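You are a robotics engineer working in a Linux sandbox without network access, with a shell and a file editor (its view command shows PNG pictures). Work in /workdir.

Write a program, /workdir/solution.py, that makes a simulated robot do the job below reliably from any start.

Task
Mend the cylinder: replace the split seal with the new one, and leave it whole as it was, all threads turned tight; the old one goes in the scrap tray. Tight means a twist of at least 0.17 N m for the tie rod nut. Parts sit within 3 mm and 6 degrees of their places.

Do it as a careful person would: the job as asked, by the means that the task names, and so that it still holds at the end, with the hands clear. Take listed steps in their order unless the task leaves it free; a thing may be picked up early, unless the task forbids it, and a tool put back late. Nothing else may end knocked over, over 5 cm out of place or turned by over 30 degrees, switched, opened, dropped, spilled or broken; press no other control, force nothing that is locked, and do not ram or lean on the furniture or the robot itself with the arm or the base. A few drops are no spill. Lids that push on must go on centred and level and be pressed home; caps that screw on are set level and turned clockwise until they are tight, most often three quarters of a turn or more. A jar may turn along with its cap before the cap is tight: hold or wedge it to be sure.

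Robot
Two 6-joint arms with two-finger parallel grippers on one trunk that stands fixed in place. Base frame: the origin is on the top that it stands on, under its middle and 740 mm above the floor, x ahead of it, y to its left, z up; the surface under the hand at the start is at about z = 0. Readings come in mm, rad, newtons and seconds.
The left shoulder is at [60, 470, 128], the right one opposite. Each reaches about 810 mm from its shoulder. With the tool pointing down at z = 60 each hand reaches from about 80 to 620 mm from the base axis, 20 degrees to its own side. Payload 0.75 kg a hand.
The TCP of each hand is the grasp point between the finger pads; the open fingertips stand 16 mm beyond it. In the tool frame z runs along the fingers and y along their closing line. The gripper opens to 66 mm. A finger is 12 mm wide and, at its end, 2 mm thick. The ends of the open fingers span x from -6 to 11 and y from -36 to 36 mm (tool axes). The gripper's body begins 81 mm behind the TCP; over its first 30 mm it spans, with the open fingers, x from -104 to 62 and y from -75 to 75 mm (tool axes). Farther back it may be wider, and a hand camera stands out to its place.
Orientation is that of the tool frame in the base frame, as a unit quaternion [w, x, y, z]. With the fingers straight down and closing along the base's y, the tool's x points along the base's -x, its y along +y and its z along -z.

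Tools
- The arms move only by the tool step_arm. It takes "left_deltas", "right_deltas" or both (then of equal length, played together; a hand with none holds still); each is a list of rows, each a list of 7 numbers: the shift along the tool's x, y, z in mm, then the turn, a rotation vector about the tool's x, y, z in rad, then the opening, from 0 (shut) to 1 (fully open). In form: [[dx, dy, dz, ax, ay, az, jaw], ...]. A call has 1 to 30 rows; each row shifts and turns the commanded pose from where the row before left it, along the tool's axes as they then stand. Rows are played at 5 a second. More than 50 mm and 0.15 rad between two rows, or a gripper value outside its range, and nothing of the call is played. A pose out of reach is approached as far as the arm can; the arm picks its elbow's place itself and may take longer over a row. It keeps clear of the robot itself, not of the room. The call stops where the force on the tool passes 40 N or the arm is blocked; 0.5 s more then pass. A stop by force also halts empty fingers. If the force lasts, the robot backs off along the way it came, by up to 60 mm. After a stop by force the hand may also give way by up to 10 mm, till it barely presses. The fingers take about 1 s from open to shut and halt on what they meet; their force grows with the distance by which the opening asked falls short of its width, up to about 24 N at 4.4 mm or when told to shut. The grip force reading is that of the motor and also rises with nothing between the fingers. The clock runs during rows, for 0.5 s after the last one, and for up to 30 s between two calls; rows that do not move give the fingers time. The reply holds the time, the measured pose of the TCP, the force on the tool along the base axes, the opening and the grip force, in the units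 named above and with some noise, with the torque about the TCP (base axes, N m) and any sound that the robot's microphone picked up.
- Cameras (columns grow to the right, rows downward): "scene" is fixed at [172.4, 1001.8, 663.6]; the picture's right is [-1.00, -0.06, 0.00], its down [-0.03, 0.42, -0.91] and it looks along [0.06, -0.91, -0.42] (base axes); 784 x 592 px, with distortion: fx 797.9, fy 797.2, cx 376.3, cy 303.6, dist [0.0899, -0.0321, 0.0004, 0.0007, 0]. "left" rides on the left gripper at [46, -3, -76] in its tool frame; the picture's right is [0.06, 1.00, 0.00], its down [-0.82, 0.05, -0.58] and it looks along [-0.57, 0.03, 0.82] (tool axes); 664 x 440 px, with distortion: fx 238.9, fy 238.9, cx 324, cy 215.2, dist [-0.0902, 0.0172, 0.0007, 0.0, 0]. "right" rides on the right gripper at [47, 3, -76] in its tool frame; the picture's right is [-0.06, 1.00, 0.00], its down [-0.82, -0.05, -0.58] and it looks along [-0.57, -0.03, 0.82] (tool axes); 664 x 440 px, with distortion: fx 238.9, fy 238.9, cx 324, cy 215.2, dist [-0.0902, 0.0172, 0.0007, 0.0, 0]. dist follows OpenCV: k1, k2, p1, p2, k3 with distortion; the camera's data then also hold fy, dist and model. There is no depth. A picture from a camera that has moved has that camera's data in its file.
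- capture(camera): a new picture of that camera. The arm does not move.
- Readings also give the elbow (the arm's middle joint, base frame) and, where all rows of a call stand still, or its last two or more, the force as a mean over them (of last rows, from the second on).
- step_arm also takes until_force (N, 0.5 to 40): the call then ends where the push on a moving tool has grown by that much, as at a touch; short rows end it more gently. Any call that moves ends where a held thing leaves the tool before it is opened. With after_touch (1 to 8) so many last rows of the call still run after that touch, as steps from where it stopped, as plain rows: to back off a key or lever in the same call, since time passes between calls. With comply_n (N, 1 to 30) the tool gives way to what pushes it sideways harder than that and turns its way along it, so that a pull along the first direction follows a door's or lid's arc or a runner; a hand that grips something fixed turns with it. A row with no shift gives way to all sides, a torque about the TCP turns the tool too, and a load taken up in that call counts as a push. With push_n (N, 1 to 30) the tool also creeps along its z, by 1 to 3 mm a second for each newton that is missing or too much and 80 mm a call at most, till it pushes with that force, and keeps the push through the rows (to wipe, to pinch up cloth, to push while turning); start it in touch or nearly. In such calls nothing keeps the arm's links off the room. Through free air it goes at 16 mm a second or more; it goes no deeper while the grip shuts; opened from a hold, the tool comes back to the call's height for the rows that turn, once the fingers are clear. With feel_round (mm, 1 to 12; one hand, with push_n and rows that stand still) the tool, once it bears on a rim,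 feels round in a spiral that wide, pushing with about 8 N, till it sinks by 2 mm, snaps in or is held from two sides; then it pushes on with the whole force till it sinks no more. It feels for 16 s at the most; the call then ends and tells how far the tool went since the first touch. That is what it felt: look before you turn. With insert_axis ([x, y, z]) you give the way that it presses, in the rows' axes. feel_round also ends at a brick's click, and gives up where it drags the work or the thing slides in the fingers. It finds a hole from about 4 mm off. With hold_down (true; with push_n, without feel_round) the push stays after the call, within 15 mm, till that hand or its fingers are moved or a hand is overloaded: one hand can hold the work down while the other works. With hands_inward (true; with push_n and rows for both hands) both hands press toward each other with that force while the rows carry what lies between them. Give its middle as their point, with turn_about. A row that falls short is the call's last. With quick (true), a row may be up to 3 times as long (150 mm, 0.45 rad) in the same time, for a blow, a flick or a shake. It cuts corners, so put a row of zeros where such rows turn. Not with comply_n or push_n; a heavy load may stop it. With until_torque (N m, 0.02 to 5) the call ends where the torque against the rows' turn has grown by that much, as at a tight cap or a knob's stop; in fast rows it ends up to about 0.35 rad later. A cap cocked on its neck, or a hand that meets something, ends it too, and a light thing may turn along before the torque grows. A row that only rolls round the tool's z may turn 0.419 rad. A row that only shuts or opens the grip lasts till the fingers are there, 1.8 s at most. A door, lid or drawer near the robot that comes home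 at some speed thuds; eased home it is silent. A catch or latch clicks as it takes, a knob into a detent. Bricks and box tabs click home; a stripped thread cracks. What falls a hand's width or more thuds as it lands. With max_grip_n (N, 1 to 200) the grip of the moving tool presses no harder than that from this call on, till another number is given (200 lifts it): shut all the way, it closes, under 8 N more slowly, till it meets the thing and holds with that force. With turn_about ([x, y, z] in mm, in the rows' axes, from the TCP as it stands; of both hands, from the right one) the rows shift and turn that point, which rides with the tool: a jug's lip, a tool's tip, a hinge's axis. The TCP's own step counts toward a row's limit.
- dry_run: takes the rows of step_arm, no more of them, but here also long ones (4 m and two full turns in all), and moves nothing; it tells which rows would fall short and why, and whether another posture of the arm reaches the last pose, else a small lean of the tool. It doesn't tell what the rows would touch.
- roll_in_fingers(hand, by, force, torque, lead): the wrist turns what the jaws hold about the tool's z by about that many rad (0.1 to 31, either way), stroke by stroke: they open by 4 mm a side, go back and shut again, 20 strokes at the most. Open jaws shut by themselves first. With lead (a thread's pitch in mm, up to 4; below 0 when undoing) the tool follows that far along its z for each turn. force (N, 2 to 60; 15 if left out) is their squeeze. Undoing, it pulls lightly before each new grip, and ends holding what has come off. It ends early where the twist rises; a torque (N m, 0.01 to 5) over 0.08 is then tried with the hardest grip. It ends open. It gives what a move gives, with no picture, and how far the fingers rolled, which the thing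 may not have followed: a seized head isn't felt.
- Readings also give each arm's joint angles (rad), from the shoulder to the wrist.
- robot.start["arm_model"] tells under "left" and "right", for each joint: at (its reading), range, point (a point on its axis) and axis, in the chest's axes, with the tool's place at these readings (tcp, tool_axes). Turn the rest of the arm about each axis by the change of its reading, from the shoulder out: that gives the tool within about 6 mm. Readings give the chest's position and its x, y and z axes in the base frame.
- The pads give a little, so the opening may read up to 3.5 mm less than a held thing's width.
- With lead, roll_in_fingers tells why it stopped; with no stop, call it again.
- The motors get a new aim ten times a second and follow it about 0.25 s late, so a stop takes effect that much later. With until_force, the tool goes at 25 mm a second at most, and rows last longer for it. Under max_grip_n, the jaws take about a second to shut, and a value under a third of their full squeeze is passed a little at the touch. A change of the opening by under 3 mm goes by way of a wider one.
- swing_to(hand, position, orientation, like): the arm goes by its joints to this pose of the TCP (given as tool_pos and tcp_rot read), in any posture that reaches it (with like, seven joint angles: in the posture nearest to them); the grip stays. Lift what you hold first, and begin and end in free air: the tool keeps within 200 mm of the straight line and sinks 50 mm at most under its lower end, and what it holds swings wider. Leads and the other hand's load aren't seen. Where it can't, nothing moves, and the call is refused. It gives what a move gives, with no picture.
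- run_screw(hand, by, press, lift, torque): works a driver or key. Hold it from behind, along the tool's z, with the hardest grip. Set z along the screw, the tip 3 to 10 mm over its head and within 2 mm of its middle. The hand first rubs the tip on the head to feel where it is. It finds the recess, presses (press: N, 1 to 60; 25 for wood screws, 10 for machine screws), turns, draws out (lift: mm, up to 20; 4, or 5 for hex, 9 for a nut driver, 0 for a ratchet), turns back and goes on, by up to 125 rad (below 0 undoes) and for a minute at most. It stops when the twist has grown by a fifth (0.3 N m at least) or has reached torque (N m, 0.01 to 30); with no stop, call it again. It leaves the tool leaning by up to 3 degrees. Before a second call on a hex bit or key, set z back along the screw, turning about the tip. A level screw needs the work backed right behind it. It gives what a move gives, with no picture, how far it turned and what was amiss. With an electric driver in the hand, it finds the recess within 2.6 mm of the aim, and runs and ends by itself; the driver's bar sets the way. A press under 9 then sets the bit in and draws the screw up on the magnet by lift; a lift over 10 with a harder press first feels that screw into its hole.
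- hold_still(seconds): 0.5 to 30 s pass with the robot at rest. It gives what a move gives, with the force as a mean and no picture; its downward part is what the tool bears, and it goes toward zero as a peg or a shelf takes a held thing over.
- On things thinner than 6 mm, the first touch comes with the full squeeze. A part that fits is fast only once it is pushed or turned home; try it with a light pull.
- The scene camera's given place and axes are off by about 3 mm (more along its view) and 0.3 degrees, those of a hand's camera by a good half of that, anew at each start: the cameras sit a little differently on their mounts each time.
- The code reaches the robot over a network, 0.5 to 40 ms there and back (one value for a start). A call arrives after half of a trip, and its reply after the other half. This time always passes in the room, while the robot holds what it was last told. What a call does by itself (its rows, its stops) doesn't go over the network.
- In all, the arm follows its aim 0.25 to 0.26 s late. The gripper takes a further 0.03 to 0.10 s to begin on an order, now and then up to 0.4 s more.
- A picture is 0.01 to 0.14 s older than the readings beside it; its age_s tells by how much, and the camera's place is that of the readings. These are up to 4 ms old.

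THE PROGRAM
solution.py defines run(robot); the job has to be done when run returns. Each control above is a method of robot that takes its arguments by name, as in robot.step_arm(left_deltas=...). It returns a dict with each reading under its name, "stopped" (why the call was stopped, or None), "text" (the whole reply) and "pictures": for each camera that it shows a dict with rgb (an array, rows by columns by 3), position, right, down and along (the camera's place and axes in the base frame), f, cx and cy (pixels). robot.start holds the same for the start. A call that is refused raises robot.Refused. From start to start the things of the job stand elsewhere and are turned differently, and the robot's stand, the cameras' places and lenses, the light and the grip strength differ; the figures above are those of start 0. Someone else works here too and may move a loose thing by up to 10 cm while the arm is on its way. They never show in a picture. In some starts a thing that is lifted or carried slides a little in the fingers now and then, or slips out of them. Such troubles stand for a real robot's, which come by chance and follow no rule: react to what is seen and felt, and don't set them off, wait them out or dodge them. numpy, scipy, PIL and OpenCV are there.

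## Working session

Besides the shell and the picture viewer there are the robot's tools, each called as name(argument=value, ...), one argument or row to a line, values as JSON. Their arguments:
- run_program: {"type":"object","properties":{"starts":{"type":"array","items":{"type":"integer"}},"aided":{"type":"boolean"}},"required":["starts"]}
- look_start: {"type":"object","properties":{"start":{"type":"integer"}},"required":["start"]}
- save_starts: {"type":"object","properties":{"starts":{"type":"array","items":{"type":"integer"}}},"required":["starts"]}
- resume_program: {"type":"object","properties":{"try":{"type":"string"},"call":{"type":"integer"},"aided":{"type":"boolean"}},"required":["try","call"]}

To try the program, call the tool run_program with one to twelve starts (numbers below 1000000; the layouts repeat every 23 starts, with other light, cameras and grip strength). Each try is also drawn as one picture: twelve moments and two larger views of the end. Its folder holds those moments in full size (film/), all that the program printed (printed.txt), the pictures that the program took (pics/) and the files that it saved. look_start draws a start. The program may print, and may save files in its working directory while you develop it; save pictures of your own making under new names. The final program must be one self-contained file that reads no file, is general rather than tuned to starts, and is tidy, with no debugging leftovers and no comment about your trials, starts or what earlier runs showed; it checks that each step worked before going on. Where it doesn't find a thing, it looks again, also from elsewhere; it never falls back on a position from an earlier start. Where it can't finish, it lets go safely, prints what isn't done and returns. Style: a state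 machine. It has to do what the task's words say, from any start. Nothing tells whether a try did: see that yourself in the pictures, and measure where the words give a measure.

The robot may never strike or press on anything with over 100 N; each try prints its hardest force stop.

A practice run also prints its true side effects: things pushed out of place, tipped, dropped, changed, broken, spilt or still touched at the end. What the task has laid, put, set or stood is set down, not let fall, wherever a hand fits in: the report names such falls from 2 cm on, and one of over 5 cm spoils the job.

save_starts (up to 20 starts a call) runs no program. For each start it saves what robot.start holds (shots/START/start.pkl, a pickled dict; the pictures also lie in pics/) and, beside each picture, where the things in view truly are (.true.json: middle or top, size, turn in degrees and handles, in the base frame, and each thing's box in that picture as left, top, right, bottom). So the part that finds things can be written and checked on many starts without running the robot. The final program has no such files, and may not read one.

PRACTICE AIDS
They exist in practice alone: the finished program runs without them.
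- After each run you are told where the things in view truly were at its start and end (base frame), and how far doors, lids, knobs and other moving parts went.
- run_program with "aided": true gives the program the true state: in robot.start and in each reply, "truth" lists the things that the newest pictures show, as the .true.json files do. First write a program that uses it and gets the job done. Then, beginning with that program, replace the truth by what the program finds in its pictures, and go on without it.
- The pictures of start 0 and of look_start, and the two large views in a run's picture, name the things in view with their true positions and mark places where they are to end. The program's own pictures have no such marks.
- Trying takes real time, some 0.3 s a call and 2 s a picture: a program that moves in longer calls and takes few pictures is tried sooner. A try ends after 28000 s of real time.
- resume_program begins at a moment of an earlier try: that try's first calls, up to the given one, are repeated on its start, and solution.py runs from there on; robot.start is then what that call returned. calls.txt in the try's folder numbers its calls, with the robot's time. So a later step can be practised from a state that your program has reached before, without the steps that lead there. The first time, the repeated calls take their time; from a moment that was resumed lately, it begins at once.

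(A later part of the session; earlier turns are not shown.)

```bash
cd /workdir; cat runs/015_start3/log.txt | cut -c1-200 | head -60; echo; tail -30 runs/013_start3/log.txt | cut -c1-220
```

```text
-0.7853981633974483 -1.2337479031920575
  held 0.95 73 [-1.39  0.16 -3.93 -0.22 -0.17  0.  ] [0.32 0.2  0.49 0.66 0.8  0.06]
  fix 527 (0.86, 365) [ 0.05 -0.24  0.07  0.11 -0.14 -0.18] [-28.05  27.37 159.51]
deep 528 793.3 [-28.08  27.94 150.78] F [ 0.7 -1.8  4.4] [ 0.24 -0.02 -0.05] w 29.0 0.1 None []
-0.77 -0.092 [-0.32 -0.07  0.09] [-3.   7.9 -1.5] 22.1 25.9 [175.0] [-28.39  28.24 150.66] []
-0.668 -0.102 [-0.31 -0.17  0.11] [-4.1 11.  -3.1] 22.1 26.5 [169.0] [-28.38  28.37 150.68] []
-0.57 -0.097 [ 0.27 -0.04  0.06] [ 0.8 -1.4  0.5] 22.1 25.4 [164.0] [-28.36  28.28 150.69] []
-0.468 -0.103 [0.21 0.11 0.07] [ 0.3 -0.8  1. ] 21.7 25.6 [159.0] [-28.33  28.3  150.69] []
-0.37 -0.098 [0.28 0.01 0.04] [ 0.7 -3.   0.1] 21.7 25.9 [159.0] [-28.31  28.43 150.69] []
-0.268 -0.102 [-0.03 -0.12  0.09] [-2.8  6.5 -0.7] 21.1 26.6 [158.0] [-28.47  28.65 150.89] []
-0.175 -0.093 [-0.14 -0.2   0.14] [-2.7  6.3  0.1] 21.1 25.9 [154.0] [-28.36  28.57 150.98] []
-0.075 -0.1 [ 0.18 -0.12  0.17] [-1.4 -0.1 -0.6] 21.1 25.7 [149.0] [-28.32  28.61 150.97] []
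0.023 -0.098 [0.13 0.   0.18] [-1.2  0.   0.4] 21.1 25.9 [145.0] [-28.28  28.61 150.98] []
0.124 -0.101 [0.18 0.03 0.2 ] [-0.6 -0.4  0.3] 21.2 25.9 [141.0] [-28.26  28.62 150.97] []
0.22 -0.096 [ 0.17 -0.08  0.3 ] [ 0.  -0.5 -0.5] 21.3 26.0 [138.0] [-28.13  28.72 150.97] []
0.318 -0.098 [0.01 0.08 0.25] [-1.6  4.  -0.1] 21.7 26.0 [136.0] [-28.12  29.22 151.  ] []
0.422 -0.104 [-0.15 -0.08  0.26] [-2.8  8.  -0.1] 22.0 26.1 [136.0] [-27.59  30.14 151.22] []
end 557 814.1 [-26.98  29.75 151.21] F [-1.1  2.6 -1. ] [ 0.27  0.18 -0.01] w 28.7 0.1 None []
  held 0.84 75 [-1.41 -2.63  6.9   0.24 -0.01 -0.  ] [0.21 0.32 0.45 0.83 0.67 0.06]
  fix 558 (0.79, 435) [ 0.34  0.46 -0.5  -0.26  0.12  0.05] [-26.63  30.21 150.72]
[([215.0, 28.0, 143.0], 136.0, 0, [132.0, 154.0]), ([335.0, 185.0, 11.0], -117.0, 0, [0.0, 22.0]), ([344.0, -327.0, 11.0], 171.0, 0, [0.0, 22.0]), ([353.0, -249.0, 11.0], -159.0, 0, [0.0, 22.0])]

stroke 494 742.6 [-27.3   27.21 156.35] F [-3.3  7.7 -9.8] [-0.22  0.    0.07] w 21.0 25.9 None []
  held 0.41 69 [-1.8   2.03 -0.55 -0.21 -0.16  0.  ] [0.37 0.41 0.74 0.81 0.8  0.06]
  fix 496 (0.71, 183) [-0.04 -0.41  0.21  0.08  0.08 -0.14] [-27.26  27.47 156.79]
5.6797979615637235 [([215.0, 28.0, 147.0], 162.0, 0, [136.0, 158.0])]
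CHECKPOINT 498
stroke 500 752.6 [-27.34  26.78 155.95] F [ 2.8 -9.5  0.5] [0.25 0.09 0.02] w 21.1 25.7 None []
  held 0.4 70 [-1.81  2.57 -0.75 -0.27 -0.15 -0.  ] [0.38 0.42 0.74 0.82 0.81 0.06]
  fix 502 (0.71, 184) [ 0.16  0.07  0.13  0.13  0.05 -0.01] [-27.2   26.82 156.17]
5.672007547415812 [([215.0, 28.0, 145.0], -162.0, 0, [134.0, 156.0])]
CHECKPOINT 504
stroke 506 762.3 [-27.59  27.29 155.44] F [ 1.  -5.6  0.3] [ 0.21 -0.09  0.03] w 20.9 26.2 None []
  held 1.0 74 [-2.07  3.12  4.31 -0.03 -0.16 -0.  ] [0.22 0.23 0.4  0.71 0.68 0.06]
  fix 508 (0.71, 182) [ 0.02 -0.11  0.28  0.06  0.11 -0.02] [-27.68  27.17 155.93]
5.6700151779503685 [([215.0, 28.0, 144.0], -126.0, 0, [133.0, 155.0])]
CHECKPOINT 510
stroke 512 772.2 [-27.8   27.36 155.29] F [ 1.6 -6.7 -0.7] [0.17 0.13 0.02] w 21.2 26.2 None []
  held 0.99 70 [-0.58 -0.42 -0.22  0.01  0.19 -0.  ] [0.22 0.24 0.41 0.74 0.68 0.06]
  fix 514 (0.74, 183) [ 0.16  0.02  0.2   0.09  0.02 -0.02] [-27.03  27.54 155.3 ]
5.676172687813734 [([215.0, 28.0, 143.0], -91.0, 0, [132.0, 154.0])]
CHECKPOINT 516
stroke 518 780.6 [-29.72  30.94 155.31] F [ 1.1 -3.4  3.3] [ 0.28  0.19 -0.11] w 21.3 25.7 stopped in row 8 (left hand): the torque grew by the amount asked; the commanded pose is now the measured one ['stopped in row 8 
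  held 0.97 74 [ 0.75 -2.06 -0.06 -0.15  0.01 -0.  ] [0.24 0.26 0.45 0.75 0.69 0.06]
  fix 520 (0.75, 371) [ 0.14 -0.47 -0.17  0.   -0.15 -0.05] [-29.8   30.24 155.12]
2.6206615025750777 [([215.0, 28.0, 143.0], 153.0, 0, [132.0, 154.0])]
CHECKPOINT 522
stroke 524 786.7 [-31.19  24.01 157.32] F [ 1.3 -4.7  0.3] [ 0.32  0.23 -0.2 ] w 20.7 26.2 stopped in row 4 (left hand): the torque grew by the amount asked; the commanded pose is now the measured one ['stopped in row 4 
  held 0.93 72 [-0.4   0.39 -2.43  0.18 -0.25  0.  ] [0.21 0.3  0.45 0.78 0.67 0.06]
  fix 526 (0.79, 299) [ 0.14 -0.43 -0.06  0.21  0.04  0.01] [-29.08  24.36 157.19]
0.6489633259732703 [([215.0, 28.0, 143.0], 149.0, 0, [132.0, 154.0])]
CHECKPOINT 528
```

```bash
cd /workdir; grep -n "tray\|opened\|CHECK" runs/010_start3/log.txt | cut -c1-200; ls runs/010_start3 | tr '\n' ' '; ls runs/010_start3/pics | tr '\n' ' ' | cut -c1-900; cat tools/mont.py tools/zoom.py
```

```text
10:CHECKPOINT 296
39:CHECKPOINT 310
44:tray 314 504.6 [  -0.24 -293.19   31.27] F [2.5 0.8 5.7] [0.09 0.28 0.22] w 47.6 24.5 None []
47:opened 317 506.6 [  -0.21 -293.3    31.76] F [ 0.7  0.5 -4.4] [-0.02 -0.17 -0.14] w 65.5 0.1 None []
50:CHECKPOINT 319
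100:CHECKPOINT 335
calls.txt film film.png log.txt pics printed.txt replies.txt solution.py state296.pkl state310.pkl state319.pkl state335.pkl view286.pkl view288.pkl view290.pkl view291.pkl view294.pkl view298.pkl view300.pkl view302.pkl view304.pkl view306.pkl view308.pkl view310.pkl view313.pkl view315.pkl view319.pkl view322.pkl view324.pkl view331.pkl view335.pkl 326_left.json 326_left.png 330_right.json 330_right.png 332_right.json 332_right.png 334_right.json 334_right.png 335_right.json 335_right.png 338_right.json 338_right.png 343_right.json 343_right.png 345_right.json 345_right.png 347_right.json 347_right.png 349_right.json 349_right.png 351_right.json 351_right.png 353_right.json 353_right.png 355_right.json 355_right.png 358_right.json 358_right.png 361_right.json 361_right.png 365_right.json 365_right.png 368_right.json 368_right.png 370_right.json 370_right.png 377_right.json 377_right.png 381_right.json 381_right.png 
import sys
from PIL import Image, ImageDraw
# usage: mont.py out cols scale [crop=l,t,r,b] files...
out=sys.argv[1]; cols=int(sys.argv[2]); sc=float(sys.argv[3]); fs=sys.argv[4:]
crop=None
if fs[0].startswith('crop='): crop=tuple(int(v) for v in fs[0][5:].split(',')); fs=fs[1:]
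ims=[]
for f in fs:
    im=Image.open(f).convert('RGB')
    if crop: im=im.crop(crop)
    im=im.resize((int(im.width*sc),int(im.height*sc)),Image.BICUBIC)
    ImageDraw.Draw(im).text((3,3),f.split('/')[-1],fill=(255,255,0)); ims.append(im)
w=max(i.width for i in ims); h=max(i.height for i in ims)
M=Image.new('RGB',(w*cols,h*((len(ims)+cols-1)//cols)))
for i,im in enumerate(ims): M.paste(im,((i%cols)*w,(i//cols)*h))
M.save(out)
import cv2, numpy as np
def zoom(rgb,box,sc,gamma=1.0,grid=10,draw=None):
    l,t,r,b=box
    im=(255*(rgb[t:b,l:r]/255.)**gamma).astype(np.uint8)
    im=cv2.resize(im,None,fx=sc,fy=sc,interpolation=cv2.INTER_CUBIC)[:,:,::-1].copy()
    f=lambda u,v:(int(round(((u-l)+.5)*sc-.5)),int(round(((v-t)+.5)*sc-.5)))
    if grid:
        for u in range((l//grid+1)*grid,r,grid):
            cv2.line(im,f(u,t),f(u,t+1.5),(0,255,255),1)
            if u%(2*grid)==0: cv2.putText(im,str(u),(f(u,t)[0]-12,22),0,.4,(0,255,255))
            for v in range((t//grid+1)*grid,b,grid): cv2.circle(im,f(u,v),1,(0,255,255),-1)
        for v in range((t//grid+1)*grid,b,grid):
            if v%(2*grid)==0: cv2.putText(im,str(v),(0,f(l,v)[1]+4),0,.4,(0,255,255))
    for pts,col in (draw or []):
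        for u,v in pts:
            if np.isfinite(u+v) and abs(u)<5000 and abs(v)<5000: cv2.circle(im,f(u,v),1,col,-1)
    return im
def tile(ims,cols,name):
    h=max(i.shape[0] for i in ims); w=max(i.shape[1] for i in ims)
    M=np.zeros((h*((len(ims)+cols-1)//cols),w*cols,3),np.uint8)
    for k,i in enumerate(ims): M[(k//cols)*h:(k//cols)*h+i.shape[0],(k%cols)*w:(k%cols)*w+i.shape[1]]=i
    cv2.imwrite(name,M)
```

```bash
cd /workdir; python3 tools/mont.py v/a.png 2 0.75 runs/010_start3/pics/{358,361,365,355}_right.png; sed -n 44,49p runs/010_start3/log.txt | cut -c1-250
```

```text
tray 314 504.6 [  -0.24 -293.19   31.27] F [2.5 0.8 5.7] [0.09 0.28 0.22] w 47.6 24.5 None []
  held 0.26 70 [ 1.32  0.79  1.35 -0.87  1.97  0.  ] [0.98 1.19 0.95 1.91 1.14 0.06]
  fix 315 (0.59, 352) [ 0.14 -0.01  0.46  0.25  0.07 -0.  ] [  -0.1  -293.2    31.73]
opened 317 506.6 [  -0.21 -293.3    31.76] F [ 0.7  0.5 -4.4] [-0.02 -0.17 -0.14] w 65.5 0.1 None []
  fix 319 (0.73, 386) [ 0.02 -0.81 -0.02 -0.19 -0.09 -0.02] [   1.46 -295.58  112.11]
[([243.0, -292.0, 11.0], -25.0, 0, [4.0, 18.0])] [([243.0, -290.0, 11.0], -90.0, 0, [0.0, 22.0])]
```

View /workdir/v/a.png

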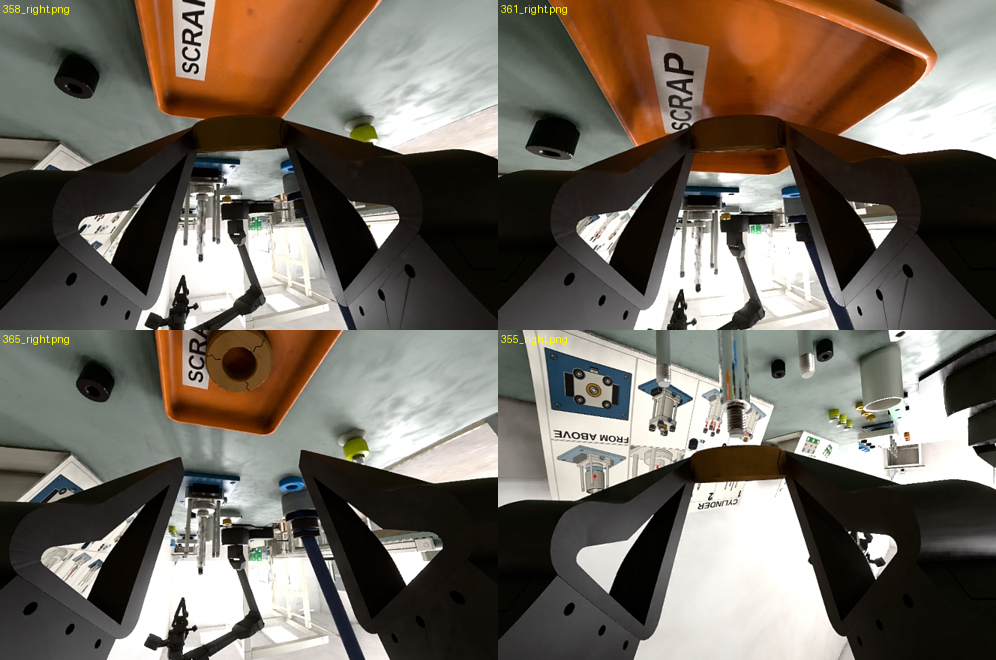

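```bash
cd /workdir; grep -A3 "^pressed" runs/011_start3/log.txt runs/013_start3/log.txt | cut -d: -f2- | cut -c1-230; grep "^up" runs/009_start3/log.txt runs/010_start3/log.txt | cut -d: -f2 | cut -c1-90; grep "^shut" runs/009_start3/log.txt runs/010_start3/log.txt | cut -d: -f2 | cut -c1-110
```

```text
pressed 348 550.5 [-0.89 -0.5  67.32] F [1.9 2.4 5.6] [-0.08  0.27  0.19] w 46.8 25.3 None []
runs/011_start3/log.txt-  held 0.42 170 [ 0.86 -0.17 -0.26  0.66 -0.02  0.  ] [0.54 0.59 0.14 0.46 0.4  0.06]
runs/011_start3/log.txt-  fix 349 (0.74, 651) [ 0.11  0.21  0.18 -0.03  0.01 -0.07] [-0.77 -0.29 67.5 ]
runs/011_start3/log.txt-[ 0.47  1.49  0.1   0.45 -0.38 -0.  ] [([243.0, 0.0, 57.0], -6.0, 0, [50.0, 64.0])] [([243.0, 0.0, 98.0], -90.0, 0, [22.0, 174.0])]
--
pressed 391 612.9 [  2.69  -6.7  193.62] F [-0.4  2.4  0.5] [-0.19 -0.02  0.04] w 0.3 0.1 stopped in row 14 (left hand): the force on the tool passed its limit at 40 N (the readings are from after the stop); the commanded pose is 
runs/011_start3/log.txt-  held 0.13 188 [ 0.58 -0.69  0.75 -0.41 -0.08 -0.  ] [0.38 0.62 0.51 0.44 0.45 0.06]
runs/011_start3/log.txt-  fix 392 (0.68, 339) [-0.04  0.13 -0.28  0.15 -0.05 -0.03] [  2.65  -6.57 193.34]
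runs/011_start3/log.txt-[  6.39 -14.14  87.37  -7.74  -3.03  -0.2 ] [([257.0, 346.0, 40.0], -91.0, 0, [0.0, 80.0])] [([244.0, -3.0, 99.0], -89.0, 2, [22.0, 176.0])]
--
pressed 420 650.1 [  0.34  -0.63 144.96] F [ 1.  -1.6  2.6] [0.24 0.14 0.03] w 29.6 25.9 None ['stops so far: 7, the hardest at 52 N']
runs/011_start3/log.txt-  held 0.65 368 [-0.02 -0.16 -0.46  0.04  0.18  0.38] [0.16 0.14 0.19 0.28 0.34 0.22]
runs/011_start3/log.txt-  fix 421 (0.69, 222) [ 0.07 -0.4   0.27  0.03 -0.02  0.09] [  0.41  -1.03 145.22]
runs/011_start3/log.txt-[-0.09 -0.31 -6.07  0.23  0.24  0.7 ] [([237.0, 0.0, 124.0], -90.0, 0, [104.0, 144.0])] [([243.0, 0.0, 98.0], -89.0, 0, [22.0, 174.0])]
--
pressed 447 682.7 [-27.42  25.19 165.14] F [ 2.2 -4.9 12.4] [ 0.4   0.15 -0.04] w 21.3 25.9 None ['stops so far: 7, the hardest at 52 N']
runs/011_start3/log.txt-  held 1.0 37 [-0.1   0.14  0.12  0.02 -0.02  0.  ] [0.23 0.28 0.57 0.83 0.78 0.06]
runs/011_start3/log.txt-  fix 448 (0.51, 379) [ 0.2   0.04  0.    0.06 -0.05 -0.02] [-27.22  25.23 165.15]
runs/011_start3/log.txt-[-0.16 -0.09  7.32 -0.49 -0.36  0.1 ] [([215.0, 28.0, 150.0], -143.0, 0, [139.0, 161.0]), ([335.0, 185.0, 11.0], -117.0, 0, [0.0, 22.0]), ([344.0, -327.0, 11.0], 171.0, 0, [0.0, 22.0]), ([353.0, -249.0, 11.
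--
pressed 403 628.8 [ -0.28  -2.98 106.51] F [ 3.2 -5.1 17.9] [ 0.55  0.41 -0.09] w 55.2 26.1 None []
runs/013_start3/log.txt-  held 0.73 235 [-0.2   0.56 -1.19  0.73  0.2   0.  ] [0.17 0.23 0.19 0.16 0.15 0.06]
runs/013_start3/log.txt-  fix 404 (0.7, 556) [ 0.01  0.22  0.31  0.   -0.07 -0.04] [ -0.26  -2.77 106.82]
runs/013_start3/log.txt-[ 0.31 -0.16 -0.04  0.46 -0.33 -0.35] [([243.0, -1.0, 74.0], -92.0, 0, [34.0, 115.0])] [([243.0, 0.0, 98.0], -90.0, 0, [22.0, 174.0])]
--
pressed 444 678.7 [ -0.07   0.   153.47] F [-0.1 -1.8  7.8] [ 0.45 -0.02  0.1 ] w 29.6 26.4 None []
runs/013_start3/log.txt-  held 0.68 366 [ 0.    0.39 -0.04  0.89 -0.13 -0.23] [0.15 0.14 0.2  0.31 0.33 0.2 ]
runs/013_start3/log.txt-  fix 445 (0.72, 208) [ 0.2  -0.28  0.31  0.05 -0.01  0.03] [  0.13  -0.28 153.78]
runs/013_start3/log.txt-[ 0.17 -0.31 -0.33  0.75 -0.11 -0.29] [([237.0, 0.0, 130.0], -91.0, 0, [110.0, 149.0])] [([243.0, 0.0, 98.0], -90.0, 0, [22.0, 174.0])]
--
pressed 473 711.0 [-27.07  25.37 165.69] F [ 0.  -4.2 19.2] [ 0.59  0.17 -0.04] w 21.4 25.7 None []
runs/013_start3/log.txt-  held 1.0 37 [-0.06  0.29  0.18  0.04 -0.04  0.  ] [0.24 0.29 0.6  0.83 0.79 0.06]
runs/013_start3/log.txt-  fix 474 (0.8, 374) [ 0.14 -0.27  0.06 -0.11 -0.07 -0.06] [-26.93  25.1  165.75]
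runs/013_start3/log.txt-[-0.21  0.31  7.58 -0.46  0.02 -0.04] [([215.0, 28.0, 150.0], -143.0, 0, [139.0, 161.0]), ([335.0, 185.0, 11.0], -117.0, 0, [0.0, 22.0]), ([344.0, -327.0, 11.0], 171.0, 0, [0.0, 22.0]), ([353.0, -249.0, 11.
up 234 399.9 [  0.74  -1.13 157.64] F [  0.6   1.1 -11.5] [-0.4  -0.15  0.02] w 29.6 26.0 
up 236 401.5 [  0.7   -1.81 169.59] F [-1.5  1.7 -8.9] [-0.25 -0.13  0.02] w 29.6 25.6 Non
up 238 403.2 [  0.85  -1.88 176.89] F [-0.6 -0.9 -9.1] [-0.22 -0.12  0.03] w 29.6 26.3 Non
up 240 405.0 [  0.35  -1.38 195.63] F [ 0.3  0.3 -9.1] [-0.33 -0.08 -0.01] w 29.6 25.8 Non
up 242 406.6 [  0.31  -1.3  207.08] F [-4.9 12.5 -9.4] [-0.27 -0.13  0.02] w 29.6 26.3 Non
up 244 408.6 [  0.31  -0.9  231.34] F [ -5.6  14.7 -10.4] [-0.29 -0.02  0.05] w 29.6 25.6 
up 264 434.1 [  0.41  -1.7  112.98] F [-1.4  2.3 -7.8] [-0.31 -0.05  0.02] w 55.3 26.4 Non
up 266 435.7 [  0.61  -2.19 122.13] F [ 3.5 -9.8 -2.6] [0.26 0.12 0.01] w 55.3 26.3 None [
up 268 437.3 [  0.78  -1.54 131.96] F [ 1.  -1.6 -6.8] [-0.13 -0.05  0.03] w 55.3 25.3 Non
up 270 439.1 [  0.12  -2.42 147.2 ] F [ 0.6  0.4 -7.1] [-0.28 -0.02  0.03] w 55.3 25.2 Non
up 272 443.0 [  0.85  -1.44 214.25] F [-6.5 16.5 -8.2] [-0.23 -0.18  0.  ] w 55.3 25.9 Non
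up 274 445.8 [ -0.01  -2.19 260.72] F [ -7.4  17.  -13. ] [-0.27 -0.09  0.02] w 55.3 25.8 
up 297 480.3 [-4.29 -4.71 66.34] F [-0.6 -0.8 -7.7] [ 0.04 -0.26 -0.11] w 47.6 24.9 None [
up 299 481.7 [-4.35 -4.23 75.52] F [ 0.4  1.5 -5.6] [-0.09  0.26  0.13] w 47.6 25.4 None [
up 301 483.2 [-3.56 -4.52 81.12] F [ 0.3 -0.8 -7. ] [ 0.   -0.08  0.02] w 47.6 25.2 None [
up 303 484.6 [-4.91 -3.76 91.26] F [-1.   0.  -7.3] [ 0.04 -0.19 -0.29] w 47.6 24.8 None [
up 305 486.1 [ -5.11  -3.94 106.69] F [-1.8  1.7 -6.9] [-0.04 -0.2  -0.08] w 47.6 24.8 Non
up 307 488.8 [ -2.62  -5.34 144.02] F [ 1.7 -1.1 -7.9] [0.1  0.11 0.33] w 47.6 24.9 None [
up 309 491.9 [ -5.27  -5.55 199.24] F [ 1.3 -0.6 -8.1] [0.16 0.05 0.31] w 47.6 24.9 None [
shut 45 79.4 [ 27.84  28.37 170.54] F [ 3.8 -5.9  2. ] [ 0.23  0.15 -0.02] w 20.9 25.6 None []
shut 97 169.1 [-28.44  27.24 168.62] F [ 0.5 -2.3  2.4] [ 0.22  0.18 -0.03] w 21.0 25.1 None []
shut 152 265.4 [-28.42 -28.59 169.74] F [-2.4 -6.6 -1.4] [ 0.36 -0.15 -0.02] w 20.9 26.6 None []
shut 208 361.6 [ 28.12 -28.35 168.98] F [1.7 3.2 1.7] [-0.19  0.16 -0.02] w 22.1 26.0 None []
shut 233 398.7 [  0.5   -1.64 153.86] F [-0.5  2.8  0.5] [-0.26 -0.19  0.01] w 29.6 25.8 None []
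shut 263 433.0 [  0.03  -2.39 107.17] F [ 0.4 -0.1  0.3] [-0.17  0.07  0.02] w 55.3 25.6 None []
shut 296 479.1 [-4.43 -4.71 64.6 ] F [-1.3  2.8  0. ] [ 0.01 -0.11 -0.23] w 47.8 25.2 None []
shut 333 526.9 [-166.77  -83.17   17.32] F [ 1.  -2.   0.1] [0.05 0.05 0.07] w 46.9 25.7 None []
```

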